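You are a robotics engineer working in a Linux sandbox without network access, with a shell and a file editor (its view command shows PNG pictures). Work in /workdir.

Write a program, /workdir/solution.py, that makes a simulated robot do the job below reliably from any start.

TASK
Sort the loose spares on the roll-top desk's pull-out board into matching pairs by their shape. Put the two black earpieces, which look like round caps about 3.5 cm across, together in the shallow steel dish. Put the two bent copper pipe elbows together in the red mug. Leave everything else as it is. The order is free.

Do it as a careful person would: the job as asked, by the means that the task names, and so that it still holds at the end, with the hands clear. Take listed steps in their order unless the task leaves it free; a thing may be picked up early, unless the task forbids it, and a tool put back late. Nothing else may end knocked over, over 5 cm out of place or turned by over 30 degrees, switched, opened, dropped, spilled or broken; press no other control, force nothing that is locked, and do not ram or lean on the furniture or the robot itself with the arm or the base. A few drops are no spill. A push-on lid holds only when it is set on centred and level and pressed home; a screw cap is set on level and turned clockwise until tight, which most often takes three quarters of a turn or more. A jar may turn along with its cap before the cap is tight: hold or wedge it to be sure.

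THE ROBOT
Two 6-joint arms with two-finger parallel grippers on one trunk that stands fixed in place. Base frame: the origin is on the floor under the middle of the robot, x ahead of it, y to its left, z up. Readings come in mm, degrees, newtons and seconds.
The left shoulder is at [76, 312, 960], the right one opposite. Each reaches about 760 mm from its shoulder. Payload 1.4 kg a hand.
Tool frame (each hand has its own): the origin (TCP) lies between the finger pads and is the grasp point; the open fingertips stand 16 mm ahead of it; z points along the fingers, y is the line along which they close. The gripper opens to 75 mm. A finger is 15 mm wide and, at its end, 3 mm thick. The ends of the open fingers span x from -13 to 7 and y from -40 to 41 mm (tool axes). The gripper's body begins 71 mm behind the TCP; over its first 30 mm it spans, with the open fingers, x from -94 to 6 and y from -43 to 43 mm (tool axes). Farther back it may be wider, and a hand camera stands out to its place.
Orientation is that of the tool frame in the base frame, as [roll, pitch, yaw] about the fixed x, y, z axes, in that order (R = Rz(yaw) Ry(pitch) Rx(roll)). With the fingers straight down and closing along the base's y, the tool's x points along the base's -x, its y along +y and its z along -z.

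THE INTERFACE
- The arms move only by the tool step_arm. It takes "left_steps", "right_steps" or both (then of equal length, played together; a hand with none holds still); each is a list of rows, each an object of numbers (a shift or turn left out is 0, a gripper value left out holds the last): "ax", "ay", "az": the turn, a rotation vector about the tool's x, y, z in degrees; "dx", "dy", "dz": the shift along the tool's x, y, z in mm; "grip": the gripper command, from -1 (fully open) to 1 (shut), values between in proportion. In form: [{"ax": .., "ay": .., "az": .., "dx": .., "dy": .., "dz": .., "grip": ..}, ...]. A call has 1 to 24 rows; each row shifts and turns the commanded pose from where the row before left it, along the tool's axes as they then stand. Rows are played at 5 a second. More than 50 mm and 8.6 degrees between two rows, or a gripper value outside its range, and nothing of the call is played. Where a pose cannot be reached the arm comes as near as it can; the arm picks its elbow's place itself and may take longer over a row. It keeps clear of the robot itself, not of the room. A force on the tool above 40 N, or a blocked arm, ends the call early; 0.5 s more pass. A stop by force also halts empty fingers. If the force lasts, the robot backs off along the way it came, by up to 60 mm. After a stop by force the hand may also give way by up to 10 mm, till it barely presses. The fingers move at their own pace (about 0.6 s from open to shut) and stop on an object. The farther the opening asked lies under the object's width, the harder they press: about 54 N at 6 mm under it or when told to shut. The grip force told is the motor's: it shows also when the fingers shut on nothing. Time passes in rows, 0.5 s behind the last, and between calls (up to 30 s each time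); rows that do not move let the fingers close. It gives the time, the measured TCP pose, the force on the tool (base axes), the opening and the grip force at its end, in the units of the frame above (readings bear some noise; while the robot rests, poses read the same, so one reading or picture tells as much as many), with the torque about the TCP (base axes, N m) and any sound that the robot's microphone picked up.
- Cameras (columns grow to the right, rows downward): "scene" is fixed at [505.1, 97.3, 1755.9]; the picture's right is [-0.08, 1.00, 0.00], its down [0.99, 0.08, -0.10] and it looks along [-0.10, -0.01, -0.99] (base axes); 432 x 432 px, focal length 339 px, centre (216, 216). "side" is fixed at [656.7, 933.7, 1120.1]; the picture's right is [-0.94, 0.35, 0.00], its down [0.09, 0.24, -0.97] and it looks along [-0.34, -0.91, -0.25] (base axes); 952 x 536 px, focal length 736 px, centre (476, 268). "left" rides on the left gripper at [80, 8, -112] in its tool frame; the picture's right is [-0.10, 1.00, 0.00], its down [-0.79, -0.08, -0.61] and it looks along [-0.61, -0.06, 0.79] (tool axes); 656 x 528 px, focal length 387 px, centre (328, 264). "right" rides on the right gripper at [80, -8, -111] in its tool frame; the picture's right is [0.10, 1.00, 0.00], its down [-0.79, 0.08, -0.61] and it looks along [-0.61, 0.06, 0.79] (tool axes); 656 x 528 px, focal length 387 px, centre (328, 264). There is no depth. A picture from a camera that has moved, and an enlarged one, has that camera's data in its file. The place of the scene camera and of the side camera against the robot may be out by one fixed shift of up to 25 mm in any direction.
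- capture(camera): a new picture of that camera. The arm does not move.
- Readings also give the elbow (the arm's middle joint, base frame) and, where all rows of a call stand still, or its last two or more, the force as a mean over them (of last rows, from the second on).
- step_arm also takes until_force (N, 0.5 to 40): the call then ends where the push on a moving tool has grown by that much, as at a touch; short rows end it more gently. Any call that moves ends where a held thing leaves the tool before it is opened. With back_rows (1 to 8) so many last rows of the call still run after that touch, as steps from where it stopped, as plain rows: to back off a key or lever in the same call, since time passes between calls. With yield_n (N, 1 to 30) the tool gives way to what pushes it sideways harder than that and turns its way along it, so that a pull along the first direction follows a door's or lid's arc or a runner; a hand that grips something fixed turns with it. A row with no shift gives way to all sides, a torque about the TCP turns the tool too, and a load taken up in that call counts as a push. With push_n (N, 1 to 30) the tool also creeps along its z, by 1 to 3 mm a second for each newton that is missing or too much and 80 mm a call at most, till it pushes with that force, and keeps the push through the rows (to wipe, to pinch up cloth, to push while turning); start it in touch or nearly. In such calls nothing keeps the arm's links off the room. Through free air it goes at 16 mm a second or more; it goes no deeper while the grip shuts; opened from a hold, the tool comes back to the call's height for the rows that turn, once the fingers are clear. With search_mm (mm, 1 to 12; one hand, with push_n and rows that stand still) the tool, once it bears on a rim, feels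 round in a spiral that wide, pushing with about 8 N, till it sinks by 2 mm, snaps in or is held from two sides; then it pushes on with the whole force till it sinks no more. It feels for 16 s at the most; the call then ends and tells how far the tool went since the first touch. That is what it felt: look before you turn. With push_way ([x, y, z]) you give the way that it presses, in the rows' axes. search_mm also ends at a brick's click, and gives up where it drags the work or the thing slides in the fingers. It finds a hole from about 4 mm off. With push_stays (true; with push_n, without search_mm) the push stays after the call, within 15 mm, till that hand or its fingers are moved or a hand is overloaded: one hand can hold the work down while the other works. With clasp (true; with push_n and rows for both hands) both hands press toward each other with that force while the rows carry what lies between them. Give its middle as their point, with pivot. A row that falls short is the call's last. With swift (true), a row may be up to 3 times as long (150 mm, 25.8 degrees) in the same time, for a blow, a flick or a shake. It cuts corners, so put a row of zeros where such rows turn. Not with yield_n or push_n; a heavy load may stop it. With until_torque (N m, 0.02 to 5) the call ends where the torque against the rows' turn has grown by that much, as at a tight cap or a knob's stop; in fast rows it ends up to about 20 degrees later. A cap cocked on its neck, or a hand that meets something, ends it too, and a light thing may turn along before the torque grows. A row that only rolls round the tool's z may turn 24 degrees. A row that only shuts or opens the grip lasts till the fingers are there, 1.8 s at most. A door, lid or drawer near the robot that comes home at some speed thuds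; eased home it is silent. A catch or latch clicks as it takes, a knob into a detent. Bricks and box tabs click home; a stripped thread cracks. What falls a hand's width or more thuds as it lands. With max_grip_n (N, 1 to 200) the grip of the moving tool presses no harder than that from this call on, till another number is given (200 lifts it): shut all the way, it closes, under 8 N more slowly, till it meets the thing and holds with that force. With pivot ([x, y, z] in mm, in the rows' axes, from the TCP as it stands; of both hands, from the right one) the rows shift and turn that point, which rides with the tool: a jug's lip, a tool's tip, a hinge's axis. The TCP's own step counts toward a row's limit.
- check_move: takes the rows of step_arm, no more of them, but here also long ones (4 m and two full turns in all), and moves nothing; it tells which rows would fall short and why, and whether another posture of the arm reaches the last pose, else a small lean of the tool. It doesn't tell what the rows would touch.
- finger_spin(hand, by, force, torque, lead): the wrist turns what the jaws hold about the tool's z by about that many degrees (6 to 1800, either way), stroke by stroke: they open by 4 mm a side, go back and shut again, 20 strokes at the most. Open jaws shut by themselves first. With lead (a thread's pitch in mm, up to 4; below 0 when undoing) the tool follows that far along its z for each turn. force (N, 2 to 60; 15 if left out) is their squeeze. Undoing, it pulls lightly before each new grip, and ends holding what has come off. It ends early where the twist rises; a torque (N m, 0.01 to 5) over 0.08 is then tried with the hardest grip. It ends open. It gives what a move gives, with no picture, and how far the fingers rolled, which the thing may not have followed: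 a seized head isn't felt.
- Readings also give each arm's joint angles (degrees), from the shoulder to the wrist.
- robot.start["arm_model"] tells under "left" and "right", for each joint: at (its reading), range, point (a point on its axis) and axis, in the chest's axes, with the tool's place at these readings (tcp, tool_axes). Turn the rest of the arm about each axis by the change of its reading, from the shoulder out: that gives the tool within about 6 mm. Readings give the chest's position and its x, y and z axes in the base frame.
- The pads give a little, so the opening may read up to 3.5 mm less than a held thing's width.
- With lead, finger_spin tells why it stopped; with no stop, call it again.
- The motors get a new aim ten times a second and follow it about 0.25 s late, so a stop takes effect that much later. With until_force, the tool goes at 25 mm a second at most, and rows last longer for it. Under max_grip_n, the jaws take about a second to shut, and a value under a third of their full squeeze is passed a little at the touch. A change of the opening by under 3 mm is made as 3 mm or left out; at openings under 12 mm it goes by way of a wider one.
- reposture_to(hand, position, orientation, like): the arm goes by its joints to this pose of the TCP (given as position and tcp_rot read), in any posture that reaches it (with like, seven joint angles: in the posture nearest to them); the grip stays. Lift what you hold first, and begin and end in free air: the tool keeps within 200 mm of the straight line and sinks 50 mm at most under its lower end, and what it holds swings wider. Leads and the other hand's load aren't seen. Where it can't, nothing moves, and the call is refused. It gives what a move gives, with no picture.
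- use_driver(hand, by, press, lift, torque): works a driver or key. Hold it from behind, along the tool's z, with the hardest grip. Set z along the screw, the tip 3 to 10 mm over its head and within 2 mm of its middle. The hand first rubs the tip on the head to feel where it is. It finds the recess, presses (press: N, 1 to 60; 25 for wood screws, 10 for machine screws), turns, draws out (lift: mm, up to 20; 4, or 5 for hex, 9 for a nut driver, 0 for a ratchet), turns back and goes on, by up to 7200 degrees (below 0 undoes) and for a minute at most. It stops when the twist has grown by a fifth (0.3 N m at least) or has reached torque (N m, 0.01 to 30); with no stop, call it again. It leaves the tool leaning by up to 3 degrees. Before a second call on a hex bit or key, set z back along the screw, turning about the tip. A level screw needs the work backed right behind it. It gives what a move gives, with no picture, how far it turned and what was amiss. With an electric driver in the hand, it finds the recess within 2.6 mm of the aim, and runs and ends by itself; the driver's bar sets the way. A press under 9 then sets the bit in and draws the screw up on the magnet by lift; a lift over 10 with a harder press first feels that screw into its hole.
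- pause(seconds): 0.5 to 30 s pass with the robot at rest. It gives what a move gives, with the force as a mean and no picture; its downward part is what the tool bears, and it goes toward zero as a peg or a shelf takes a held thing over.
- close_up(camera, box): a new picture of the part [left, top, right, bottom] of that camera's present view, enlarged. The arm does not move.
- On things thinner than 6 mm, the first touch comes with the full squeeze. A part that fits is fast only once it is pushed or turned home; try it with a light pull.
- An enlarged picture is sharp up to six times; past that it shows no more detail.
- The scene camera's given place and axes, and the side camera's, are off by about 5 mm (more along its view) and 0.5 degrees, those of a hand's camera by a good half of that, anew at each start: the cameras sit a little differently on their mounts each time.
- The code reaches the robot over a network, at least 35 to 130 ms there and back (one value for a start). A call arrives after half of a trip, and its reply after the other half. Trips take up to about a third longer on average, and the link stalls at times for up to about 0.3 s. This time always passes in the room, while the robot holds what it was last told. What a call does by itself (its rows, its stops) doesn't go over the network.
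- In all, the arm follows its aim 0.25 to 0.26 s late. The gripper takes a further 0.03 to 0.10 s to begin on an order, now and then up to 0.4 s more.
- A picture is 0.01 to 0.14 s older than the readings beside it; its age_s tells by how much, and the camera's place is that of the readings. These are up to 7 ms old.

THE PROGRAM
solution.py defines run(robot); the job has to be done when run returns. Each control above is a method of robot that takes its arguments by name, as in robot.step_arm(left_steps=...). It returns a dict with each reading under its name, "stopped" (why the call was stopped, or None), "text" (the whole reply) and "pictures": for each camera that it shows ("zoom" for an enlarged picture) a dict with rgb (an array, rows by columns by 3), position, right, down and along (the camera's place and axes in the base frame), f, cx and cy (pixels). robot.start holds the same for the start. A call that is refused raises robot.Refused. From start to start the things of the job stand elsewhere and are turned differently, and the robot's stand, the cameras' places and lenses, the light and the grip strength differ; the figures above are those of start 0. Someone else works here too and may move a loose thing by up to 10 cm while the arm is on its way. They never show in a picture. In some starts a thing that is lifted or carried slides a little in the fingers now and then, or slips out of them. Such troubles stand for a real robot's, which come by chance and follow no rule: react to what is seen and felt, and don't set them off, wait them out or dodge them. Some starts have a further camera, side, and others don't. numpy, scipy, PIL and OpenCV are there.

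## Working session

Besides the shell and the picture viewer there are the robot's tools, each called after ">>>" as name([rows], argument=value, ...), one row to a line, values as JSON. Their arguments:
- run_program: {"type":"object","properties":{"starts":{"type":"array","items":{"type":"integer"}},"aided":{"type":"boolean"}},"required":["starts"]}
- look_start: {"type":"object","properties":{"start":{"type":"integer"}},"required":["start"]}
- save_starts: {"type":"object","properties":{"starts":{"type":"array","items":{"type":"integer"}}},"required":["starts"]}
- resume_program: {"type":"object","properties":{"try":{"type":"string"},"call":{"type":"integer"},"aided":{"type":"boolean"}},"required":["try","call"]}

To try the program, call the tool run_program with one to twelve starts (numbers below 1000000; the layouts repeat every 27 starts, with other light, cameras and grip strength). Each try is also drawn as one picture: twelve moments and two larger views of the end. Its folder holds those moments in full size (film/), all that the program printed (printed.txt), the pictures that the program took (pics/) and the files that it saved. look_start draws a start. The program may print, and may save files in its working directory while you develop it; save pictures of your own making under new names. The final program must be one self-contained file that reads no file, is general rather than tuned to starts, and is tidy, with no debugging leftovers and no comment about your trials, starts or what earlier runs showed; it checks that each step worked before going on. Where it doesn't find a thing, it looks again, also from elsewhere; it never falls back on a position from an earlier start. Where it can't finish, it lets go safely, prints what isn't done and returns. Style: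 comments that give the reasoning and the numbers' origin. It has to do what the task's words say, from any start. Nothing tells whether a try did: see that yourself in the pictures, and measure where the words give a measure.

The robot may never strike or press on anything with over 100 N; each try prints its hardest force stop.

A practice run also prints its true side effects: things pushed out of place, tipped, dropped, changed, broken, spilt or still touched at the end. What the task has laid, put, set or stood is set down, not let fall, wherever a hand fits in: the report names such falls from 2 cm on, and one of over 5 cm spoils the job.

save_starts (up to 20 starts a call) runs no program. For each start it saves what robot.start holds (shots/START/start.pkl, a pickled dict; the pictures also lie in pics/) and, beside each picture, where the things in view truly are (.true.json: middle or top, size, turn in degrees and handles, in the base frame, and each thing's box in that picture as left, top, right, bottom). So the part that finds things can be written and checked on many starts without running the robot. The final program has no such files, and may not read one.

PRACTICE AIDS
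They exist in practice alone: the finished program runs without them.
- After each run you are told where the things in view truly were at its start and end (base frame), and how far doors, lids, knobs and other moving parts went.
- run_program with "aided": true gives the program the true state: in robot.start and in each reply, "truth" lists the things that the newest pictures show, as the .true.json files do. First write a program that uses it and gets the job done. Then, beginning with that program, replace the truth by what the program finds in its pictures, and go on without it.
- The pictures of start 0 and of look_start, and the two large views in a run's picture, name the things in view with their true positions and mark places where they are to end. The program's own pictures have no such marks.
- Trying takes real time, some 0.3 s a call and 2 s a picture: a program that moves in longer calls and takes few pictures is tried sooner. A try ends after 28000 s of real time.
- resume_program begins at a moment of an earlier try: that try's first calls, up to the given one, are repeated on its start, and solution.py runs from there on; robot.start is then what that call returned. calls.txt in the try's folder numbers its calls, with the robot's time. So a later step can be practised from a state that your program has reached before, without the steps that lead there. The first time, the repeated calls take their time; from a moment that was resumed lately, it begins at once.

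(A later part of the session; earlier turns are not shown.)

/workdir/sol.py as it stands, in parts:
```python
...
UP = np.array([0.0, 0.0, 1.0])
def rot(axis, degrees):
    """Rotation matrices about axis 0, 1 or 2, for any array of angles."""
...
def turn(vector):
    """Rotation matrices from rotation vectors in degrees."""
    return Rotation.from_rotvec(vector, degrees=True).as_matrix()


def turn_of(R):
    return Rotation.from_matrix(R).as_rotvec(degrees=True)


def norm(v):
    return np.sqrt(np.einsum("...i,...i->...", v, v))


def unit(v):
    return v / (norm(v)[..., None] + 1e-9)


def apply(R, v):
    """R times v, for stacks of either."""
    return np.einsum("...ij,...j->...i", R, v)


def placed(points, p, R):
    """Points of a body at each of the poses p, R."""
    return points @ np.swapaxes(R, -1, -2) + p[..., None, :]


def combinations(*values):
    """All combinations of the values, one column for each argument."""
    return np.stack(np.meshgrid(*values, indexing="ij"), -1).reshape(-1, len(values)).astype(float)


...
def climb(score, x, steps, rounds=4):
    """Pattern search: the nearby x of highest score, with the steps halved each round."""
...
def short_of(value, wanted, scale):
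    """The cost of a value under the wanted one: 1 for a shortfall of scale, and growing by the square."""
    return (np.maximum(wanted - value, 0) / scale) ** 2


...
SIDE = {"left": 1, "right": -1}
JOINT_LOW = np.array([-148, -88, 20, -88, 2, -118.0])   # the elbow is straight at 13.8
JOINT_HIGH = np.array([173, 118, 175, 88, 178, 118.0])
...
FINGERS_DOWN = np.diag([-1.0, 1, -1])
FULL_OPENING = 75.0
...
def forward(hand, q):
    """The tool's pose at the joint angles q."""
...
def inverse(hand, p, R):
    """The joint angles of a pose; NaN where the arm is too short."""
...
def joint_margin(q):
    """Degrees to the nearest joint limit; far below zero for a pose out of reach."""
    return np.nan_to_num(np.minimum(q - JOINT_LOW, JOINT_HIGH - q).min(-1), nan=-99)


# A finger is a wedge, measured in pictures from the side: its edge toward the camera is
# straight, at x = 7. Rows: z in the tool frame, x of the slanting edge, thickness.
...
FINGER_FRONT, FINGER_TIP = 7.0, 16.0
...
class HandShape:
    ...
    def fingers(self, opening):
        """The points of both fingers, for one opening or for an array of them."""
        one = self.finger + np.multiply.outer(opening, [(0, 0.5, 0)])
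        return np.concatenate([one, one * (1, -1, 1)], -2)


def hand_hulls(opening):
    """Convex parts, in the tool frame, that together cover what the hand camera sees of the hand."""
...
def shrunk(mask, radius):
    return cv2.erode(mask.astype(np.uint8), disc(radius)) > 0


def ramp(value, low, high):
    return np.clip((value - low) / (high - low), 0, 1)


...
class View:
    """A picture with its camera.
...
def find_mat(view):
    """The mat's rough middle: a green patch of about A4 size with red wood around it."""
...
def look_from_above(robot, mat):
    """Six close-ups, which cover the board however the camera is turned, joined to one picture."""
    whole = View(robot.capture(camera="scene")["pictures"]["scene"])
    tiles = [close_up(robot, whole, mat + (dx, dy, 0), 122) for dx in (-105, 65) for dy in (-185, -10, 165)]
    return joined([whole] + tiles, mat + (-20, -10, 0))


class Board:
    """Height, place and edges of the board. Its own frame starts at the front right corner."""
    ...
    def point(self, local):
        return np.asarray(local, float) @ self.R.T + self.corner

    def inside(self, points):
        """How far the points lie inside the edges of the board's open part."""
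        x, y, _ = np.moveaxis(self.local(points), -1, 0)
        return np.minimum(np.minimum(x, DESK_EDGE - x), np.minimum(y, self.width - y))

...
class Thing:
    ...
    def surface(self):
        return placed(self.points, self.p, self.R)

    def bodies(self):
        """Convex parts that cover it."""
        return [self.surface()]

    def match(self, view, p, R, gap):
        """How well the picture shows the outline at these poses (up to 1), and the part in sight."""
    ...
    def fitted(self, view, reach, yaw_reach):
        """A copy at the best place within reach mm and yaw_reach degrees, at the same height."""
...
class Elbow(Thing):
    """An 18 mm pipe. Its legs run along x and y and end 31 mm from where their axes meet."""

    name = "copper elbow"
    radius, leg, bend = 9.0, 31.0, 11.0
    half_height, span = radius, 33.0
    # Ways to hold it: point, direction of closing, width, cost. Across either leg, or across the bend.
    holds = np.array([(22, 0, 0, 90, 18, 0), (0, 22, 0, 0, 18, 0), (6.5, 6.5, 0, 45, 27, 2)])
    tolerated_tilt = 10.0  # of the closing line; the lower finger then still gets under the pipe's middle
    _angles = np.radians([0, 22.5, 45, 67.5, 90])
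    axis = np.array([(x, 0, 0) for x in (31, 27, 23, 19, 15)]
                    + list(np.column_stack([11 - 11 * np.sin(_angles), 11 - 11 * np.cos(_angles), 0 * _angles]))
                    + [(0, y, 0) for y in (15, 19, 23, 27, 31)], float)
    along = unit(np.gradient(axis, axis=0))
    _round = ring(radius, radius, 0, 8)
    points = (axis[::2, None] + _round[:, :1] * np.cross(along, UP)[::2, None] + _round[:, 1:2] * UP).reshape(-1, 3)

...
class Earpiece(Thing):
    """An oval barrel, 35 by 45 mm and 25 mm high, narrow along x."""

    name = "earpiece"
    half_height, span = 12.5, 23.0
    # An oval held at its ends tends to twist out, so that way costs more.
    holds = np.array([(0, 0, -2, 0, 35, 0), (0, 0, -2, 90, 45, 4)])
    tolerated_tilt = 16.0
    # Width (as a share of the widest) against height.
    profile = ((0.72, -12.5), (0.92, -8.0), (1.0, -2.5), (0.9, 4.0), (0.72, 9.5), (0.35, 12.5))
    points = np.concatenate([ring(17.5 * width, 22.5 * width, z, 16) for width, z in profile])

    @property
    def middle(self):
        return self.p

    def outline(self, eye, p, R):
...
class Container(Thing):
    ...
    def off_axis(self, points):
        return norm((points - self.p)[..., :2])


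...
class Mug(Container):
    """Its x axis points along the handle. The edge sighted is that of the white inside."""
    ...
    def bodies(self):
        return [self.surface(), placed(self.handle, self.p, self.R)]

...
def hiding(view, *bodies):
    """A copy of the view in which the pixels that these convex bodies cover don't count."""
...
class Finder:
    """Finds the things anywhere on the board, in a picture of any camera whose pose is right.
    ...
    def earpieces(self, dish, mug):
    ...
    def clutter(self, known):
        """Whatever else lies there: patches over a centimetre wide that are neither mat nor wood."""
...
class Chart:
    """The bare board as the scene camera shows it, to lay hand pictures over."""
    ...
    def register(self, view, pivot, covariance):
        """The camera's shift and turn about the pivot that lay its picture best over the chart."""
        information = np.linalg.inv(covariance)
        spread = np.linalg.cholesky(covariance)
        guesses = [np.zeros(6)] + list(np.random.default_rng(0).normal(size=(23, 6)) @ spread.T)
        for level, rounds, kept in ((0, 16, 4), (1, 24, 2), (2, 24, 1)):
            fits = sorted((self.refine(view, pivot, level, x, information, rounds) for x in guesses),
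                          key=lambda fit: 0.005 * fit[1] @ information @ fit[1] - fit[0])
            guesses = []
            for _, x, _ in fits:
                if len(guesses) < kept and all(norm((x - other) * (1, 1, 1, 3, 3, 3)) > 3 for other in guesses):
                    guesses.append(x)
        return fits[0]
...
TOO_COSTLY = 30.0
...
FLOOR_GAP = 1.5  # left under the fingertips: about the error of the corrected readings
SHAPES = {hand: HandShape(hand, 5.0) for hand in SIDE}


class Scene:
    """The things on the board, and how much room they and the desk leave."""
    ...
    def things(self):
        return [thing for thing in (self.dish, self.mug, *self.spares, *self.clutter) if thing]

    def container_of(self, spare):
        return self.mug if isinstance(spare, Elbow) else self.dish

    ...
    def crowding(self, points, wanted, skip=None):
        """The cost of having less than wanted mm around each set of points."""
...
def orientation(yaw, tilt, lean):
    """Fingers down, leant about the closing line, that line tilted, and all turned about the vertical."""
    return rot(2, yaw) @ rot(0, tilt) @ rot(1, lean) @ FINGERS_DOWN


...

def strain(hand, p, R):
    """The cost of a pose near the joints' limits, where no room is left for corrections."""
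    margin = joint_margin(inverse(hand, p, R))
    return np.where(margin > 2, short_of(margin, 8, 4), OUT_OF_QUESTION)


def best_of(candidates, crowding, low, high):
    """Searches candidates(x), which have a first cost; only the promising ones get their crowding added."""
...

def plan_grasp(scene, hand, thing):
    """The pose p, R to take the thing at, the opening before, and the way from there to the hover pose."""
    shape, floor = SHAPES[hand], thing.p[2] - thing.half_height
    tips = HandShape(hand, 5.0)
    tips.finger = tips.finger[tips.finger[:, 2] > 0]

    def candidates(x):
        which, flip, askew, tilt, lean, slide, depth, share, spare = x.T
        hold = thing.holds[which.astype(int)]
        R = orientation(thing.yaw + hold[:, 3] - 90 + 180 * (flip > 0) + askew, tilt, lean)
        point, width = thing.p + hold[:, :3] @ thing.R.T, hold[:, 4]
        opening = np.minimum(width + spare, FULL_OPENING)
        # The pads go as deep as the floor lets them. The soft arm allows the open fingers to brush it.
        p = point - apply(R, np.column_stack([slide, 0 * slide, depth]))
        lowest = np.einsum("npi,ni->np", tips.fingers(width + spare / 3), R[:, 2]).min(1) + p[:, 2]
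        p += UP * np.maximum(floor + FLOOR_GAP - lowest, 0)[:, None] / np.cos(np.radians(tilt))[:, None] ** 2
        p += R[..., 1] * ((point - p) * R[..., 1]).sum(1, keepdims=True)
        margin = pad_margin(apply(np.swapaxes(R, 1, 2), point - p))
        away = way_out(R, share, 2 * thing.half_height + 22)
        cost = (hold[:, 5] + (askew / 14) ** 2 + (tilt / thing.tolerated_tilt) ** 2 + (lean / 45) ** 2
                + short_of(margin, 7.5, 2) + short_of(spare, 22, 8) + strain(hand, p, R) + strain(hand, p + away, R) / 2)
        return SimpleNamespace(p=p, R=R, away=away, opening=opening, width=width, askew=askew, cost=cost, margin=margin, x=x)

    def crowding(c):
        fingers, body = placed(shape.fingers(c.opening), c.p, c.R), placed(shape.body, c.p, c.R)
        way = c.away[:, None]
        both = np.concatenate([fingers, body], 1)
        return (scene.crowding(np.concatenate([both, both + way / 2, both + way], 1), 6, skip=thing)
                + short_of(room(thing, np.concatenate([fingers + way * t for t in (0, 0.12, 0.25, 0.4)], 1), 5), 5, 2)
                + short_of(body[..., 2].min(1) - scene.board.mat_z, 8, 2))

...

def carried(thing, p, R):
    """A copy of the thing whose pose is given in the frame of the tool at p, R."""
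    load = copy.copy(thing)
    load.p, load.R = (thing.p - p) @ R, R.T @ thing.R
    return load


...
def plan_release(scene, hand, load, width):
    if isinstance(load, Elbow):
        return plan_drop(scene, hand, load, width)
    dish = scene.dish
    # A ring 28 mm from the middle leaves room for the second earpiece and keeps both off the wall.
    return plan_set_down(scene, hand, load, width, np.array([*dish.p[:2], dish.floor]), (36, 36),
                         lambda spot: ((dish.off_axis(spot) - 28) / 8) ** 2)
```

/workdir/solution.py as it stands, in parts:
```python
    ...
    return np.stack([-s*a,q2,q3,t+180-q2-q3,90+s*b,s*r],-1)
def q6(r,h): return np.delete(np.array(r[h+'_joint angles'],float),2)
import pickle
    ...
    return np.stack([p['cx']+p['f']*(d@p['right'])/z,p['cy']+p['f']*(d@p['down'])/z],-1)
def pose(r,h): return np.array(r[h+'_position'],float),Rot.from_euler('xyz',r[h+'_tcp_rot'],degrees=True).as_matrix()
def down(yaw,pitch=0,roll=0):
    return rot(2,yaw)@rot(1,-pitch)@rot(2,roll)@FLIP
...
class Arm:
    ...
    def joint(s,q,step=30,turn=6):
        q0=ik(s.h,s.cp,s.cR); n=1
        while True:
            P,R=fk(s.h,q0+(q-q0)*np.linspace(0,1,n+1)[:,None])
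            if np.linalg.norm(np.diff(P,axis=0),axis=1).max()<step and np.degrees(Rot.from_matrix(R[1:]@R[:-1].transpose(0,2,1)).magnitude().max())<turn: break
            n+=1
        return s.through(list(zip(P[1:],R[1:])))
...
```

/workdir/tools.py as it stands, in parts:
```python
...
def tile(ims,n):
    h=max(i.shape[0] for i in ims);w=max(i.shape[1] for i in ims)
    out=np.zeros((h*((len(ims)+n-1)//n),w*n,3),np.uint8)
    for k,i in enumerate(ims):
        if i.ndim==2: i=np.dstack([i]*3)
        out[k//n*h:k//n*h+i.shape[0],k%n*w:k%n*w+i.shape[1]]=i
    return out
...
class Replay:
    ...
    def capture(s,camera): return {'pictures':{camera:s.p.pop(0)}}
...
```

```bash
cd /workdir && mkdir -p /tmp/p0 && cp sol.py plan0.py tools.py /tmp/p0/ && ln -sfn /workdir/shots /tmp/p0/shots && (cd /tmp/p0 && OMP_NUM_THREADS=1 nohup python3 plan0.py $(seq 0 26) > out.txt 2>&1 &) 
cat > src/i_control.py <<'E'
# ---------------------------------------------------------------- moving an arm

class Interrupted(Exception):
    """A step did not go as planned; the board has to be surveyed anew."""


class Fingers(Thing):
    """The outline of the fingers' ends as the hand camera sees it; p and R are the tool's."""

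    # For the finger on the +y side with its pad at y = 0: a point, and the way out of the finger.
    EDGE = np.array([(6.9, y, z, 0.3, 0.9, 0.3) for y, z in ((11.1, -23.2), (8.8, -17.3), (6.6, -11.4), (5.5, -5.4),
                                                             (4.5, 0.5), (3.5, 6.5), (2.6, 11.5))]
                    + [(5.7, 1.2, 15.3, 0.75, 0, 0.65)]
                    + [(*point, 0, -1, 0) for point in ((1.8, 0.3, 16.6), (-4.2, 0.1, 15.6), (-9.2, 0.1, 11.6),
                                                        (-15.2, 0.4, 6.6), (-23.2, 0.8, -1.4), (-33.2, 1.6, -11.4))])

    def __init__(self, p, R, opening):
        self.p, self.R, self.opening = p, R, opening

    def outline(self, eye, p, R):
        one = self.EDGE + (0, self.opening / 2, 0, 0, 0, 0)
        both = np.concatenate([one, one * (1, -1, 1, 1, -1, 1)])
        return placed(both[:, :3], p, R), placed(both[:, 3:], 0 * p, R)

    @staticmethod
    def contrast(red, grey):
        return np.abs(red) / 0.2 + np.abs(grey) / 0.5

    def shift_in(self, view):
        """How far the picture shows the fingers from where they should be, in the tool frame."""
        def score(x, gap):
            return self.match(view, self.p + x @ self.R.T, self.R[None], gap)[0] - 0.001 * norm(x) ** 2

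        coarse = combinations(*[np.arange(-8, 8.1, 1.6)] * 3)
        return climb(lambda x: score(x, 0.7), coarse[np.argmax(score(coarse, 1.5))], (0.8, 0.8, 0.8), 3)


class Arm:
    """One arm, moved in true poses: those that the hand has in the scene camera's frame.

    The true pose is that of the readings with an offset on each joint, shifted as a whole.
    A Kalman filter learns these errors from the hand pictures. Its state, with the spread
    at the start: shift, joint offsets, play of the base joint, turn of the hand camera.
    """

    SPREAD = np.array([14, 14, 14, 0.6, 0.8, 0.8, 2.5, 2, 2.5, 0.06, 0.4, 0.4, 0.4])
    DRIFT = np.array([0.5, 0.5, 0.5, 0.04, 0.05, 0.05, 0.1, 0.1, 0.1, 0, 0, 0, 0])  # from one picture to the next
    PLAY = 0.15
    # Degrees by which each joint stops short of its command: four fifths of what was measured.
    FRICTION = np.array([0.16, 0.64, 0.36, 0.28, 0.24, 0.24])

    def __init__(self, robot, hand):
        self.robot, self.hand, self.shape = robot, hand, HandShape(hand, 5.0)
        self.errors, self.covariance = self.PLAY * np.eye(13)[9], np.diag(self.SPREAD ** 2)
        self.q, self.play, self.load = None, 0.0, None
        self.read(robot.start)
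        self.command, self.slack = self.q, np.zeros(6)
        p, R = forward(hand, self.q)
        camera = View(robot.start["pictures"][hand])
        self.camera_p, self.camera_R = (camera.pos - p) @ R, R.T @ camera.R
        self.finger_shifts, self.located = [], False

    def read(self, reply):
        R = Rotation.from_euler("xyz", reply[self.hand + "_tcp_rot"], degrees=True).as_matrix()
        q = inverse(self.hand, np.array(reply[self.hand + "_position"]), R)
        if np.isnan(q).any():
            q = np.delete(reply[self.hand + "_joint angles"], 2)
        if self.q is not None:
            self.play = np.clip(self.play + (q[0] - self.q[0]) / self.PLAY, -1, 1)
        self.q, self.opening = q, reply[self.hand + "_width"]

    def offsets(self):
        return self.errors[3:9] - self.errors[9] * self.play * np.eye(6)[0]

    def pose(self, q=None):
        p, R = forward(self.hand, (self.q if q is None else q) + self.offsets())
        return p + self.errors[:3], R

    def joints(self, p, R):
        return inverse(self.hand, p - self.errors[:3], R) - self.offsets()

    def jacobian(self, q):
        """The tool's shift and turn for a degree of each joint."""
        p, R = forward(self.hand, q[..., None, :] + 0.01 * np.eye(7, 6, -1))
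        change = R[..., 1:, :, :] @ np.swapaxes(R[..., :1, :, :], -1, -2)
        spin = np.degrees(change[..., (2, 0, 1), (1, 2, 0)])
        return np.swapaxes(np.concatenate([p[..., 1:, :] - p[..., :1, :], spin], -1), -1, -2) / 0.01

    # -------- looking

    def look(self, chart):
        """Takes a hand picture, corrects the errors by it, and returns it with its true pose."""
        view = View(self.robot.capture(camera=self.hand)["pictures"][self.hand])
        p, R = self.pose()
        view.pos, view.R = p + R @ self.camera_p, R @ self.camera_R
        if not self.load and len(self.finger_shifts) < 4:
            # The camera sits some millimetres off its given place; the fingers in its picture tell by how much.
            shift, score = Fingers(p, R, self.opening).shift_in(view)
            if score > 0.7:
                self.finger_shifts.append(shift)
        self.place_camera(view)
        view = hiding(view, *[placed(hull, p, R) for hull in hand_hulls(self.opening)])
        room_only = hiding(view, placed(self.load.surface(), p, R)) if self.load else copy.copy(view)
        room_only.free = shrunk(room_only.free > 0.5, 20 if self.load else 8).astype(np.float32)

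        J = self.jacobian(self.q + self.offsets())
        A = np.column_stack([np.eye(6, 3), J, -self.play * J[:, 0], np.vstack([0 * R, R])])
        self.covariance += np.diag(self.DRIFT ** 2)
        expected = A @ self.covariance @ A.T + np.diag([0.5, 0.5, 0.5, 0.15, 0.15, 0.15]) ** 2
        score, x, weight = chart.register(room_only, p, expected)
        self.registered = score > 0.4
        if self.registered:
            gain = self.covariance @ A.T
            self.errors += gain @ np.linalg.solve(expected, x)
            self.covariance -= gain @ weight @ np.linalg.solve(expected @ weight + np.eye(6), gain.T)
            self.located = True
            self.place_camera(view)
        return view

    def place_camera(self, view):
        p, R = self.pose()
        R = R @ turn(self.errors[10:])
        shift = np.median(self.finger_shifts, 0) if self.finger_shifts else 0
        view.pos, view.R = p + R @ (self.camera_p - shift), R @ self.camera_R

    # -------- moving

    def call(self, rows, **options):
        for first in range(0, len(rows), 24):
            reply = self.robot.step_arm(**{self.hand + "_steps": rows[first:first + 24]}, **options)
            self.read(reply)
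            if reply["stopped"]:
                self.command, self.slack = self.q, np.zeros(6)
                raise Interrupted(reply["stopped"])

    def follow(self, path, pace):
        """Moves through the joint angles of the path, easing in and out, by pace mm a row at most."""
        path = np.vstack([self.q, path])
        p, R = forward(self.hand, path)
        spin = norm(turn_of(R[1:] @ np.swapaxes(R[:-1], 1, 2)))
        progress = np.cumsum([0, *np.maximum(norm(np.diff(p, axis=0)) / pace, spin / 6) + 1e-6])
        count = int(progress[-1] + min(progress[-1], 2)) + 1
        speed = np.minimum(np.minimum(np.arange(count) + 1, count - np.arange(count)), 3)
        marks = np.cumsum(speed) / speed.sum() * progress[-1]
        path = np.column_stack([np.interp(marks, progress, angles) for angles in path.T])

        # Each joint is led by its friction, in the direction in which it moves. What lies between
        # command and reading beyond that is sag; it is kept, but not so much as would lean on a thing.
        sag = np.clip(self.command - self.slack - self.q, -1.2, 1.2)
        rows, last = [], self.q
        for q in path:
            self.slack = np.clip(self.slack + 12 * (q - last), -self.FRICTION, self.FRICTION)
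            command = np.clip(q + sag + self.slack, JOINT_LOW - (0, 0, 2, 0, 0, 0), JOINT_HIGH)
            (p0, p1), (R0, R1) = forward(self.hand, np.array([self.command, command]))
            step = [*(p1 - p0) @ R0, *turn_of(R0.T @ R1)]
            rows.append(dict(zip(("dx", "dy", "dz", "ax", "ay", "az"), map(float, step))))
            self.command, last = command, q
        self.call(rows)

    def miss(self, p, R):
        """How far the hand is from the pose, in mm; a degree counts as a millimetre."""
        own_p, own_R = self.pose()
        return float(np.hypot(norm(p - own_p), norm(turn_of(R @ own_R.T))))

    def straight(self, p, R, within=1.5, pace=10):
        """Goes to the pose in a straight line and makes up for what the soft joints leave over."""
        for _ in range(4):
            own_p, own_R = self.pose()
            t = np.linspace(0, 1, 7)[1:, None]
            path = self.joints(own_p + (p - own_p) * t, turn(turn_of(R @ own_R.T) * t) @ own_R)
            if np.isnan(path).any():
                raise Interrupted("a pose is out of reach")
            self.follow(path, pace)
            if self.miss(p, R) < within:
                break
        return self.miss(p, R)

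    def travel(self, scene, q):
        self.follow(plan_way(scene, self, q), 16 if self.load else 28)

    def park(self, scene):
        """Beside the trunk, where the hand is clear of the desk and out of the scene camera's way."""
        q = inverse(self.hand, np.array([230, 330 * SIDE[self.hand], 1020.0]), FINGERS_DOWN)
        if np.abs(q - self.q).max() > 3:
            self.travel(scene, q)

    def open_to(self, opening):
        self.call([{"grip": float(1 - 2 * min(opening, FULL_OPENING) / FULL_OPENING)}] * 2)

    def shut(self, force):
        self.call([{"grip": 1.0}] * 3, max_grip_n=force)
E
python3 - <<'E'
s=open('src/h_plan.py').read()
s=s.replace('SHAPES = {hand: HandShape(hand, 5.0) for hand in SIDE}\n','')
s=s.replace('strain(hand,','strain(arm,').replace('joint_margin(inverse(hand, p, R))','joint_margin(arm.joints(p, R))')
s=s.replace('(scene, hand,','(scene, arm,').replace('SHAPES[hand]','arm.shape')
s=s.replace('''    tips = HandShape(hand, 5.0)
    tips.finger = tips.finger[tips.finger[:, 2] > 0]
''','''    tips = copy.copy(shape)
    tips.finger = shape.finger[shape.finger[:, 2] > 0]
''')
s+='''

def plan_lookout(scene, arm, target):
    """A pose well above all things that has the target in the clear upper half of the hand picture."""
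    sight = arm.camera_R @ unit(np.array([0, -0.2, 1]))
    points = np.concatenate([arm.shape.fingers(FULL_OPENING), arm.shape.body])

    def candidates(x):
        R, distance = orientation(*x.T[:3]), x[:, 3]
        p = target - apply(R, arm.camera_p + sight * distance[:, None])
        # 60 mm over the mug covers the errors of an arm whose readings are not yet corrected.
        cost = (4 * (1 + (R @ sight)[:, 2]) + ((distance - 260) / 100) ** 2 + strain(arm, p, R)
                + short_of(p[:, 2] - scene.board.z, Mug.height + FINGER_TIP + 45, 5))
        return SimpleNamespace(p=p, R=R, cost=cost)

    return best_of(candidates, lambda c: scene.crowding(placed(points, c.p, c.R), 45),
                   (-180, -25, -50, 200), (180, 25, 50, 450))


def plan_way(scene, arm, goal):
    """Joint angles that lead to the goal: up, across and down.

    A load is carried low and over the board, so that it comes to no harm if it slips.
    """
    start, end = arm.pose()[0], arm.pose(goal)[0]
    if scene is None:
        choices = np.array([(end[2], 0.0)])
    else:
        choices = combinations(scene.board.z + np.array([45, 55, 65, 80, 100, 120, 140, 170, 210, 260]),
                               (0, -30, 30, -60, 60, -100, 100))
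    height, bow = choices[:, :1], choices[:, 1:]
    t = np.linspace(0, 1, 31)
    across = ramp(t, 0.1, 0.9)
    level = start + (end - start) * across[:, None]
    wanted = level + (bow * np.sin(np.pi * across))[..., None] * unit(np.cross(end - start, UP))
    wanted[..., 2] += np.maximum(height - level[:, 2], 0) * np.minimum(ramp(t, 0, 0.2), ramp(t, 1, 0.8))

    # The joints turn evenly, and are then drawn onto the wanted line, the wrist as little as may be.
    q = np.tile(arm.q + (goal - arm.q) * across[:, None], (len(choices), 1, 1))
    ease = np.array([1, 1, 1, 0.7, 0.3, 0])
    low, high = np.minimum(JOINT_LOW + 3, q), np.maximum(JOINT_HIGH - 3, q)
    for _ in range(6):
        J = arm.jacobian(q)[..., :3, :] * ease
        pull = np.linalg.solve(J @ np.swapaxes(J, -1, -2) + 0.3 * np.eye(3), (wanted - arm.pose(q)[0])[..., None])
        q = np.clip(q + ease * (np.swapaxes(J, -1, -2) @ pull)[..., 0], low, high)
    if scene is None:
        return q[0]

    p, R = arm.pose(q)
    own = [arm.shape.fingers(arm.opening), arm.shape.body] + ([arm.load.surface()] if arm.load else [])
    points = placed(np.concatenate(own), p, R)
    # Half-way the arm trails by up to 10 mm, and an empty hand may as well keep well clear.
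    room_wanted = 14 if arm.load else 35 if arm.located else 50
    cost = scene.crowding(points, room_wanted) + short_of(points[..., 2].min(-1) - scene.board.mat_z, 15, 2)
    cost = cost.mean(1) + (bow[:, 0] / 150) ** 2 + (p[..., 2].mean(1) - scene.board.z) / 40
    if arm.load:
        cost += short_of(scene.board.inside(p * (1, 1, 0) + scene.board.z * UP), 35, 15).mean(1)
    return q[np.argmin(cost)]


'''
open('src/h_plan.py','w').write(s)
s=open('src/g_chart.py').read()
s=s.replace('''        guesses = [np.zeros(6)] + list(np.random.default_rng(0).normal(size=(23, 6)) @ spread.T)
''','''        count = 31 if np.trace(covariance[:3, :3]) > 6 ** 2 else 3
        guesses = [np.zeros(6)] + list(np.random.default_rng(0).normal(size=(count, 6)) @ spread.T)
''')
open('src/g_chart.py','w').write(s.rstrip()+'\n\n\n')
E
echo >> src/i_control.py; echo >> src/i_control.py
cat > src/j_job.py <<'E'
# ---------------------------------------------------------------- the job

class Job:
    def __init__(self, robot):
        self.robot = robot
        self.arms = [Arm(robot, hand) for hand in SIDE]
        self.board = self.scene = self.chart = None
        self.dropped_in = 0  # elbows let go in the mug, where the scene camera may not see them

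    def survey(self):
        for arm in self.arms:
            arm.park(self.scene)
        if self.board is None:
            self.mat, _ = find_mat(View(self.robot.capture(camera="scene")["pictures"]["scene"]))
        top = look_from_above(self.robot, self.mat)
        board = self.board = self.board or Board(top, self.mat)
        finder = Finder(board, top, board.mat_red, board.mat_grey)
        dish, mug = finder.dish(), finder.mug()
        self.scene = Scene(board, dish, mug, finder.elbows(dish, mug), finder.earpieces(dish, mug), [])
        self.scene.clutter = finder.clutter(self.scene.things())
        self.chart = Chart(board, top, [body for thing in self.scene.things() for body in thing.bodies()])

    def is_sorted(self, spare):
        container = self.scene.container_of(spare)
        return container and container.off_axis(spare.middle) < container.sighted_radius

    def locate(self, arm):
        """Two good pictures of the board, from well above, pin down the arm's errors."""
        board, good = self.board, 0
        for x, y in ((110, 130), (150, 30), (60, 60), (190, 120), (130, -60)):
            lookout = plan_lookout(self.scene, arm, board.point((x, board.width / 2 + y * SIDE[arm.hand], 0)))
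            if lookout.cost < TOO_COSTLY:
                arm.travel(self.scene, arm.joints(lookout.p, lookout.R))
                arm.look(self.chart)
                good += arm.registered
                if good == 2:
                    return
        if not good:
            raise Interrupted(f"the {arm.hand} hand's camera did not recognise the board")

    def choose(self, spares):
        """The spare and the arm with the cheapest grasp and release."""
        options = []
        for spare in spares:
            for arm in self.arms:
                grasp = plan_grasp(self.scene, arm, spare)
                if grasp.cost < TOO_COSTLY:
                    release = plan_release(self.scene.without(spare), arm, carried(spare, grasp), grasp.width)
                    options.append((grasp.cost + release.cost / 2, len(options), spare, arm, grasp))
        return min(options)[2:]

    def check_in_place(self, view, thing):
        """Raises if the picture shows that the thing no longer lies where the survey saw it."""
        others = [body for other in (self.scene.dish, self.scene.mug) if other and other is not thing
                  and norm(other.p - view.pos) < norm(thing.p - view.pos) for body in other.bodies()]
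        view = hiding(view, *others)
        score, seen = thing.match(view, thing.p[None], thing.R[None], 2.5)
        found = thing.fitted(view, 6, 15 * (not isinstance(thing, Container)))
        note("check", thing.name, score, seen, found.score, found.p - thing.p, found.yaw - thing.yaw)
        if seen[0] > 0.3 and (found.score < 0.45 or norm(found.p - thing.p) > 6):
            raise Interrupted(f"the {thing.name} was moved")

    def take(self, arm, spare, grasp):
        hover = grasp.p + grasp.away
        arm.open_to(grasp.opening)
        arm.travel(self.scene, arm.joints(hover, grasp.R))
        self.check_in_place(arm.look(self.chart), spare)
        try:
            arm.straight(grasp.p + 0.55 * grasp.away, grasp.R)
            self.check_in_place(arm.look(self.chart), spare)
            arm.straight(grasp.p + 0.12 * grasp.away, grasp.R, pace=6)
            self.check_in_place(arm.look(self.chart), spare)
            miss = arm.straight(grasp.p, grasp.R, within=1.0)
            note("miss", miss, arm.pose()[0] - grasp.p)
            if miss > 6:
                raise Interrupted("the fingers met something")
            arm.shut(spare.grip_force)
            note("width", arm.opening, grasp.width)
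            if abs(arm.opening - grasp.width) > 9:
                raise Interrupted(f"the {spare.name} was missed")
        except Interrupted:
            arm.open_to(grasp.opening)
            arm.straight(hover, grasp.R, within=8)
            raise
        arm.load = carried(spare, grasp, arm.pose())
        self.scene = self.scene.without(spare)
        arm.straight(hover, grasp.R, within=8)

    def check_load(self, arm, view):
        """Follows the load if it has slid in the fingers."""
        if arm.opening < 10:
            raise Interrupted(f"the {arm.load.name} slipped out")
        note("load", arm.opening)

    def deliver(self, arm):
        container = self.scene.container_of(arm.load)
        self.check_load(arm, arm.look(self.chart))
        release = plan_release(self.scene, arm, arm.load, arm.opening)
        note("release", release.cost, release.x)
        hover = release.p + release.away
        arm.travel(self.scene, arm.joints(hover, release.R))
        view = arm.look(self.chart)
        self.check_load(arm, view)
        self.check_in_place(view, container)
        arm.straight(release.p + 0.8 * release.away, release.R)
        arm.look(self.chart)
        miss = arm.straight(release.p, release.R, pace=7)
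        note("miss", miss, arm.pose()[0] - release.p)
        arm.look(self.chart)
        arm.open_to(release.opening)
        self.dropped_in += isinstance(arm.load, Elbow)
        arm.load = None
        arm.straight(hover, release.R, within=8)

    def work(self):
        for _ in range(10):
            self.survey()
            loose = [spare for spare in self.scene.spares if not self.is_sorted(spare)]
            note("survey", [(t.name, t.p.round().tolist(), round(t.score, 2)) for t in self.scene.things() if t not in self.scene.clutter])
            if not loose:
                return
            elbows = [spare for spare in loose if isinstance(spare, Elbow)]
            try:
                spare, arm, grasp = self.choose(elbows[:1] or loose)
                if not arm.located:
                    self.locate(arm)
                    grasp = plan_grasp(self.scene, arm, spare)
                note("grasp", spare.name, arm.hand, grasp.cost, grasp.margin, grasp.x)
                self.take(arm, spare, grasp)
                self.deliver(arm)
            except Interrupted as reason:
                print("Starting over:", reason)
                for arm in self.arms:
                    arm.load = None


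def run(robot):
    Job(robot).work()
E
python3 - <<'E'
s=open('src/h_plan.py').read()
s=s.replace('''def carried(thing, p, R):
    """A copy of the thing whose pose is given in the frame of the tool at p, R."""
    load = copy.copy(thing)
    load.p, load.R = (thing.p - p) @ R, R.T @ thing.R
    return load
''','''def carried(thing, grasp, pose=None):
    """A copy of the thing with its pose in the tool frame, after the pads have turned and centred it."""
    p, R = pose or (grasp.p, grasp.R)
    load, swing = copy.copy(thing), rot(2, grasp.askew)
    load.p = (grasp.point - p) @ R * (1, 0, 1) + swing @ (thing.p - grasp.point) @ R
    load.R = R.T @ swing @ thing.R
    return load
''')
s=s.replace("width=width, askew=askew,","width=width, point=point, askew=askew,")
s=s.replace('''    def container_of(self''','''    def without(self, spare):
        scene = copy.copy(self)
        scene.spares = [other for other in self.spares if other is not spare]
        return scene

    def container_of(self''')
open('src/h_plan.py','w').write(s)
s=open('src/e_things.py').read()
s=s.replace("    tolerated_tilt = 10.0 ","    grip_force = 35.0\n    tolerated_tilt = 10.0 ").replace("    tolerated_tilt = 16.0\n","    grip_force = 20.0  # plenty for its weight, and gentle on plastic\n    tolerated_tilt = 16.0\n")
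open('src/e_things.py','w').write(s)
E
cat > dev.py <<'E'


# ---- development wrapper
import pickle,time,traceback
np.set_printoptions(precision=1,suppress=True,linewidth=200)
_LOG=[];_N=[0];_T0=time.time();_F=[None]
def note(*a):
    if _F[0] is None: _F[0]=open('notes.txt','w')
    print('[%d]'%_N[0],*[('%.2f'%x if isinstance(x,float) else x) for x in a],file=_F[0],flush=True)
class _Robot:
    def __init__(s,r): s.r=r; s.start=r.start; s.Refused=r.Refused
    def __getattr__(s,n):
        def f(**kw):
            _N[0]+=1
            r=getattr(s.r,n)(**kw)
            keep={k:v for k,v in r.items() if k!='pictures'}
            keep['pictures']={k:{**v,'rgb':cv2.imencode('.png',v['rgb'])[1]} for k,v in r.get('pictures',{}).items()}
            _LOG.append((n,kw,keep))
            if r.get('stopped'): note('STOPPED',r['stopped'])
            return r
        return f
_reg=Chart.register
def _register(s,view,pivot,cov):
    r=_reg(s,view,pivot,cov); note('  reg',r[0],r[1],'sd',np.sqrt(np.diag(cov))); return r
Chart.register=_register
_look=Arm.look
def _look2(s,chart):
    v=_look(s,chart); _LOG.append(('look',dict(n=_N[0],hand=s.hand,pos=v.pos,R=v.R,pose=s.pose(),opening=s.opening,load=s.load and (s.load.name,s.load.p,s.load.R)),None)); return v
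Arm.look=_look2
_fol=Arm.follow
def _fol2(s,path,pace):
    try: _fol(s,path,pace)
    finally: _LOG.append(('follow',dict(n=_N[0],hand=s.hand,goal=path[-1],q=s.q,command=s.command,err=s.pose()[0]-s.pose(path[-1])[0]),None))
Arm.follow=_fol2
_run=run
def run(robot):
    try: _run(_Robot(robot))
    except Exception: note(traceback.format_exc()); raise
    finally:
        note('END wall %.0f cpu %.0f'%(time.time()-_T0,time.process_time()))
        pickle.dump((robot.start,_LOG),open('log.pkl','wb'))
E
cat > mk.sh <<'E'
cd /workdir && python3 build.py && cat sol.py dev.py > solution.py && python3 -c "import solution"
E
sh mk.sh; cat /tmp/p0/out.txt | head -50
```

```text
(no output)
```

>>> run_program(starts=[0])

```text
start 0: the program ran to its end; ended at 349 s after 218 calls; force stops 0; side effects: elbow on the floor; elbow was dropped, not set down; picture: runs/007_start0/film.png
truly, at the start (base frame, mm): earpiece middle [646.0, 170.0, 750.0], turned -150.0 degrees; steel parts dish middle [525.0, 33.0, 759.0], turned -180.0 degrees; earpiece middle [635.0, 127.0, 751.0], turned -150.0 degrees; copper elbow middle [520.0, 233.0, 744.0], turned -28.0 degrees; mug middle [441.0, -114.0, 783.0], turned -168.0 degrees; copper elbow middle [652.0, -160.0, 744.0], turned 179.0 degrees; black desk chair backrest middle [207.0, 655.0, 742.0], turned to -0.0 degrees (shut 0.0, open 18.0)
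truly, at the end (base frame, mm): earpiece middle [512.0, 4.0, 764.0], turned -168.0 degrees; steel parts dish middle [526.0, 32.0, 759.0], turned 180.0 degrees; earpiece middle [536.0, 57.0, 765.0], turned 178.0 degrees; copper elbow middle [218.0, 339.0, 19.0], turned -43.0 degrees; mug middle [442.0, -114.0, 783.0], turned -169.0 degrees; copper elbow middle [451.0, -99.0, 753.0], turned -92.0 degrees; black desk chair backrest middle [207.0, 655.0, 742.0], turned to -0.0 degrees (shut 0.0, open 18.0)
truly, parts that move: black desk chair backrest turns from 0 (shut) to 18 (open) degrees: -0 at the start, -0 to -0 on the way, -0 at the end; roll-top desk right writing board slides from 0 (shut) to 320 (open) mm: 300 at the start, 299.6 to 300 on the way, 299.6 at the end; roll-top desk right top drawer slides from 0 (shut) to 400 (open) mm: 0 at the start, 0 to 0 on the way, 0 at the end
Starting over: the red mug was moved
Starting over: the earpiece was moved
Starting over: the fingers met something
```

```bash
cd /workdir && cat runs/007_start0/notes.txt | cut -c1-250; head -c 1500 runs/007_start0/calls.txt; ls runs/007_start0/pics | tr '\n' ' ' | head -c 1500; du -sh runs/007_start0
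```

```text
[10] survey [('steel dish', [513.0, 39.0, 790.0], 0.97), ('red mug', [445.0, -106.0, 841.0], 0.99), ('copper elbow', [628.0, -144.0, 754.0], 0.93), ('copper elbow', [513.0, 225.0, 754.0], 0.81), ('earpiece', [623.0, 132.0, 760.0], 0.96), ('earpiece',
[12]   reg 0.73 [-11.9   5.4   6.2  -2.2   1.4  -0.4] sd [17.1 15.6 16.2  2.1  2.9  2.4]
[15]   reg 0.68 [-2.   0.1 -1.2  0.3  0.2 -0.1] sd [2.6 1.8 2.3 1.  0.9 0.3]
[15] grasp copper elbow right 1.49 6.74 [  0.6  -0.3 -12.8   2.8  29.4  -2.    8.7   0.4  23.6]
[19]   reg 0.60 [-2.1  0.2  0.   0.   0.2 -0. ] sd [1.7 1.9 1.2 0.3 0.3 0.2]
[19] check copper elbow [0.9] [1.] 0.87 [0.5 0.5 0. ] -1.00
[24]   reg 0.58 [-1.4  1.2 -1.1  0.1  0.1  0.1] sd [1.  1.2 1.1 0.3 0.3 0.2]
[24] check copper elbow [0.9] [1.] 0.91 [1.  0.5 0. ] -2.00
[29]   reg 0.54 [-1.8  0.4  0.3  0.1  0.1 -0. ] sd [1.  1.2 1.2 0.3 0.3 0.2]
[29] check copper elbow [0.9] [1.] 0.95 [ 0.  -0.5  0. ] 1.00
[33] miss 2.89 [-2.4  0.5 -1.2]
[34] width 17.10 18.00
[37]   reg 0.57 [-0.8  0.4 -1.  -0.   0.  -0.1] sd [1.  1.  1.1 0.3 0.3 0.2]
[37] load 17.10
[37] release 0.75 [-37.3  -4.6 -33.9   2.5   1.   29.3   0.1]
[39]   reg 0.72 [ 1.4  0.1  1.1  0.1 -0.1 -0.2] sd [1.5 1.5 1.5 0.3 0.3 0.3]
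[39] load 17.10
[39] check red mug [0.7] [1.] 0.56 [-2.2  0.   0. ] 0.00
[41]   reg 0.73 [ 0.5 -0.1  0.6  0.1 -0.1 -0.1] sd [1.1 1.1 1.1 0.3 0.3 0.2]
[43] miss 0.51 [ 0.3 -0.3  0. ]
[44]   reg 0.73 [ 1.1 -0.2 -0.4 -0.   0.1  0. ] sd [1.2 1.2 1.2 0.2 0.2 0.2]
[54] survey [('steel dish', [514.0, 39.0, 790.0], 0.97), ('red mug', [445.0, -106.0, 841.0], 0.99), ('copper elbow', [513.0, 225.0, 754.0], 0.81), ('earpiece', [636.0, 175.0, 760.0], 0.96), ('earpiece', [623.0, 133.0, 760.0], 0.95)]
[56]   reg 0.72 [-10.7   6.6  10.3   0.6   0.9  -0.6] sd [17.2 15.5 16.   2.   3.   2.4]
[58]   reg 0.64 [-1.9  0.2 -0.8 -0.2  0.5  0. ] sd [1.7 1.5 1.2 0.4 0.4 0.2]
[58] grasp copper elbow left 0.00 7.49 [ 0.5 -0.7 -0.2  0.1 -0.  -1.3  5.9  0.5 22. ]
[61]   reg 0.75 [-0.2 -1.6 -0.2  0.1  0.1  0.2] sd [1.6 1.5 1.1 0.3 0.4 0.3]
[61] check copper elbow [0.7] [1.] 0.74 [0.  0.5 0. ] 0.00
[66]   reg 0.74 [ 0.   0.1 -0.6  0.   0.   0.1] sd [1.1 1.  1.  0.3 0.3 0.2]
[66] check copper elbow [0.8] [1.] 0.76 [0.2 0.  0. ] 1.00
[71]   reg 0.74 [ 0.2  0.3 -0.4  0.   0.   0.1] sd [1.  1.  1.  0.3 0.3 0.2]
[71] check copper elbow [0.8] [1.] 0.79 [0. 0. 0.] -1.00
[75] miss 0.98 [ 0.8 -0.2 -0.4]
[76] width 17.10 18.00
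[78]   reg 0.73 [-0.1 -0.4  0.  -0.   0.  -0.1] sd [1.  1.  1.  0.3 0.3 0.2]
[78] load 17.10
[78] release 1.26 [ -4.2  -7.2 -40.2   0.7   1.8  25.6   0. ]
[81]   reg 0.36 [-2.2  1.  -1.1 -0.1  0.2 -0.1] sd [2.3 1.8 1.4 0.3 0.3 0.3]
[81] load 17.10
[81] check red mug [0.4] [0.8] 0.45 [ 3.  -1.5  0. ] 0.00
[89] survey [('steel dish', [514.0, 39.0, 790.0], 0.97), ('red mug', [445.0, -106.0, 841.0], 0.99), ('earpiece', [636.0, 175.0, 760.0], 0.96), ('earpiece', [624.0, 133.0, 760.0], 0.95)]
[89] grasp earpiece left 0.88 6.40 [  0.4  -0.4  -2.9   4.4 -28.6  -0.3   8.1   0.2  20.7]
[92]   reg 0.36 [-2.   1.6 -2.1  0.1  0.2 -0. ] sd [1.6 1.4 1.4 0.5 0.5 0.3]
[92] check earpiece [0.1] [1.] 0.50 [4.2 2.8 0. ] 63.00
[97]   reg 0.38 [-2.1  0.9 -1.8 -0.   0.   0. ] sd [1.8 1.6 1.6 0.5 0.6 0.3]
[97] check earpiece [0.3] [1.] 0.51 [ 2.5 -4.8  0. ] 48.00
[102]   reg 0.40 [-2.   1.2 -0.3  0.  -0.1  0. ] sd [2.  1.8 1.8 0.5 0.6 0.3]
[102] check earpiece [0.2] [1.] 0.46 [-4.2  4.2  0. ] 22.00
[112] survey [('steel dish', [514.0, 39.0, 790.0], 0.97), ('red mug', [445.0, -106.0, 841.0], 0.99), ('earpiece', [634.0, 177.0, 760.0], 0.95), ('earpiece', [589.0, 152.0, 760.0], 0.91)]
[112] grasp earpiece left 0.29 7.46 [  0.5  -0.7   2.2   1.3 -17.5  -0.9   7.5   0.8  20. ]
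[115]   reg 0.69 [-2.   1.2 -1.5  0.1 -0.2  0.1] sd [2.  1.8 1.8 0.6 0.6 0.3]
[115] check earpiece [0.8] [1.] 0.81 [ 2.5 -2.5  0. ] -12.00
[120]   reg 0.68 [-0.1 -0.1  0.2 -0.  -0.1 -0.1] sd [1.1 1.  1.  0.3 0.3 0.2]
[120] check earpiece [0.8] [1.] 0.77 [0.5 0.  0. ] -10.00
[125]   reg 0.67 [-0.2 -0.1  0.2 -0.1 -0.  -0.1] sd [1.  1.  1.  0.2 0.3 0.2]
[125] check earpiece [0.9] [1.] 0.85 [0. 0. 0.] -16.00
[129] miss 9.12 [ 3.  -1.7  8.4]
[139] survey [('steel dish', [514.0, 39.0, 790.0], 0.97), ('red mug', [445.0, -106.0, 841.0], 0.99), ('earpiece', [589.0, 152.0, 760.0], 0.91), ('earpiece', [635.0, 177.0, 760.0], 0.9)]
[139] grasp earpiece left 0.24 7.21 [  0.1  -0.7   1.1   1.7 -18.5  -0.9   8.3   0.4  20.8]
[142]   reg 0.67 [ 0.2 -0.   0.9 -0.  -0.1  0.1] sd [1.  1.  1.  0.2 0.2 0.2]
[142] check earpiece [0.9] [1.] 0.78 [ 2.5 -2.5  0. ] -20.00
[147]   reg 0.66 [ 0.2  0.1  0.6 -0.  -0.1  0. ] sd [1.  1.1 1.  0.2 0.2 0.2]
[147] check earpiece [0.9] [1.] 0.84 [ 1.2 -1.   0. ] -2.00
[152]   reg 0.67 [-0.4  0.1 -1.6  0.1  0.1 -0. ] sd [1.  1.  1.  0.2 0.2 0.2]
[152] check earpiece [0.9] [1.] 0.83 [ 0.5 -0.2  0. ] -15.00
[156] miss 1.36 [ 0.  -1.3 -0.3]
[157] width 34.30 35
[159]   reg 0.61 [ 0.3 -0.   0.5 -0.  -0.1  0.1] sd [1.  1.  1.  0.2 0.2 0.2]
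[159] load 34.30
[159] release 0.05 [ 4.1  0.   0.2  7.8 26.9  0.2]
[161]   reg 0.52 [ 0.5  0.7 -0.1  0.1  0.   0. ] sd [1.2 1.1 1.  0.2 0.2 0.2]
[161] load 34.30
[161] check steel dish [1.] [0.8] 0.95 [ 0. -1.  0.] 0.00
[164]   reg 0.51 [ 0.1  0.4 -0.4  0.1  0.1  0. ] sd [1.  1.  1.  0.2 0.2 0.2]
[168] miss 8.30 [ 2.5 -1.3  7.8]
[169]   reg 0.55 [ 0.6  0.   1.9 -0.1 -0.1  0. ] sd [1.  1.  1.  0.2 0.2 0.2]
[180] survey [('steel dish', [514.0, 39.0, 790.0], 0.97), ('red mug', [445.0, -106.0, 841.0], 0.99), ('earpiece', [523.0, 63.0, 762.0], 0.92), ('earpiece', [635.0, 177.0, 760.0], 0.9)]
[180] grasp earpiece left 2.02 7.10 [  0.   -0.3   9.8  -0.  -50.6  -4.    7.1   0.1  18.4]
[183]   reg 0.60 [-1.9 -1.2 -0.1 -0.   0.1 -0.1] sd [1.3 1.1 1.2 0.2 0.2 0.2]
[183] check earpiece [1.] [1.] 0.95 [ 0.  -0.2  0. ] -1.00
[187]   reg 0.57 [-0.3 -0.1 -0.6  0.1  0.1 -0. ] sd [1.1 1.1 1.1 0.2 0.2 0.2]
[187] check earpiece [1.] [1.] 0.96 [-0.2  0.   0. ] 3.00
[190]   reg 0.58 [-0.1  0.2 -0.4  0.  -0.   0. ] sd [1.1 1.1 1.1 0.2 0.3 0.2]
[190] check earpiece [1.] [1.] 0.98 [ 2.5 -2.   0. ] 16.00
[191] miss 0.72 [0.4 0.2 0.5]
[192] width 33.60 35
[195]   reg 0.58 [-0.4  0.  -0.4 -0.   0.1 -0.1] sd [1.  1.  1.1 0.2 0.2 0.2]
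[195] load 33.60
[195] release 0.05 [ 14.2  -0.3  -0.4  -7.1 -27.1   0.2]
[197]   reg 0.17 [ 0.6 -0.2  0.1 -0.1 -0.1 -0. ] sd [1.1 1.2 1.1 0.2 0.3 0.2]
[197] load 33.60
[197] check steel dish [1.] [0.8] 0.95 [-0.2 -2.8  0. ] 0.00
[202]   reg -1.00 [ 0.1 -0.  -0.1 -0.  -0.   0. ] sd [1.3 1.3 1.3 0.2 0.3 0.2]
[206] miss 11.27 [ 6.6 -2.6  8.6]
[207]   reg -1.00 [0. 0. 0. 0. 0. 0.] sd [1.6 1.5 1.5 0.2 0.3 0.3]
[218] survey [('steel dish', [514.0, 38.0, 790.0], 0.97), ('red mug', [445.0, -106.0, 841.0], 0.99), ('earpiece', [499.0, 9.0, 762.0], 0.93), ('earpiece', [523.0, 63.0, 762.0], 0.92)]
[218] END wall 1111 cpu 110
1 2.3 s step_arm
2 5.1 s step_arm
3 5.2 s capture
4 5.3 s capture
5 5.4 s close_up
6 5.5 s close_up
7 5.6 s close_up
8 5.7 s close_up
9 5.8 s close_up
10 5.9 s close_up
11 19.1 s step_arm
12 19.1 s capture
13 27.8 s step_arm
14 31.9 s step_arm
15 32.0 s capture
16 35.8 s step_arm
17 41.8 s step_arm
18 47.0 s step_arm
19 47.0 s capture
20 49.2 s step_arm
21 50.4 s step_arm
22 51.2 s step_arm
23 52.1 s step_arm
24 52.2 s capture
25 54.6 s step_arm
26 55.3 s step_arm
27 56.1 s step_arm
28 57.1 s step_arm
29 57.1 s capture
30 58.7 s step_arm
31 59.4 s step_arm
32 60.2 s step_arm
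33 61.0 s step_arm
34 63.2 s step_arm
35 65.2 s step_arm
36 66.5 s step_arm
37 66.6 s capture
38 73.6 s step_arm
39 73.7 s capture
40 75.2 s step_arm
41 75.2 s capture
42 78.3 s step_arm
43 79.1 s step_arm
44 79.2 s capture
45 80.6 s step_arm
46 83.2 s step_arm
47 87.3 s step_arm
48 87.4 s capture
49 87.5 s close_up
50 87.6 s close_up
51 87.7 s close_up
52 87.8 s close_up
53 87.9 s close_up
54 88.0 s close_up
55 101.3 s step_arm
56 101.4 s capture
57 107.6 s step_arm
58 107.7 s capture
59 110.8 s step_arm
60 113.7 s step_arm
61 113.8 s capture
62 115.6 s step_arm
63 116.4 s step_arm
64 117.2 s step_arm
65 118.0 s step_arm
66 118.0 s capture
67 119.8 s step_arm
68 120.8 s step_arm
69 121.6 s step_arm
70 122.5 s step_arm
71 122.6 s capture
72 123.6 s step_arm
73 124.6 s step_arm
74 125.3 s step_arm
75 126.1 s step_arm
76 128.1 s step_arm
77 129.9 s step_arm
78 129.9 s capture
79 138.4 s step_arm
80 139.4 s 000_left.json 000_left.png 000_right.json 000_right.png 000_scene.json 000_scene.png 000_side.json 000_side.png 004_scene.json 004_scene.png 005_scene.json 005_scene.png 006_zoom.json 006_zoom.png 007_zoom.json 007_zoom.png 008_zoom.json 008_zoom.png 009_zoom.json 009_zoom.png 010_zoom.json 010_zoom.png 011_zoom.json 011_zoom.png 014_right.json 014_right.png 018_right.json 018_right.png 025_right.json 025_right.png 031_right.json 031_right.png 036_right.json 036_right.png 046_right.json 046_right.png 049_right.json 049_right.png 051_right.json 051_right.png 055_right.json 055_right.png 060_scene.json 060_scene.png 061_zoom.json 061_zoom.png 062_zoom.json 062_zoom.png 063_zoom.json 063_zoom.png 064_zoom.json 064_zoom.png 065_zoom.json 065_zoom.png 066_zoom.json 066_zoom.png 069_left.json 069_left.png 072_left.json 072_left.png 076_left.json 076_left.png 081_left.json 081_left.png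 087_left.json 087_left.png 095_left.json 095_left.png 099_left.json 099_left.png 101_scene.json 101_scene.png 102_zoom.json 102_zoom.png 103_zoom.json 103_zoom.png 104_zoom.json 104_zoom.png 105_zoom.json 105_zoom.png 106_zoom.json 106_zoom.png 107_zoom.json 107_zoom.png 111_left.json 111_left.png 117_left.json 117_left.png 122_left.json 122_left.png 127_scene.json 127_scene.png 128_zoom.json 128_zoom.png 129_zoom.json 129_zoom.png 130_zoom.json 130_zoom.png 131_zoom.json 131_zoom.png 132_zoom.json 132_zoom.png 133_zoom.json 133_zoom.png 137_left.json 137_left.png 142_left.json 142_left.png 148_left.j71M	runs/007_start0
```

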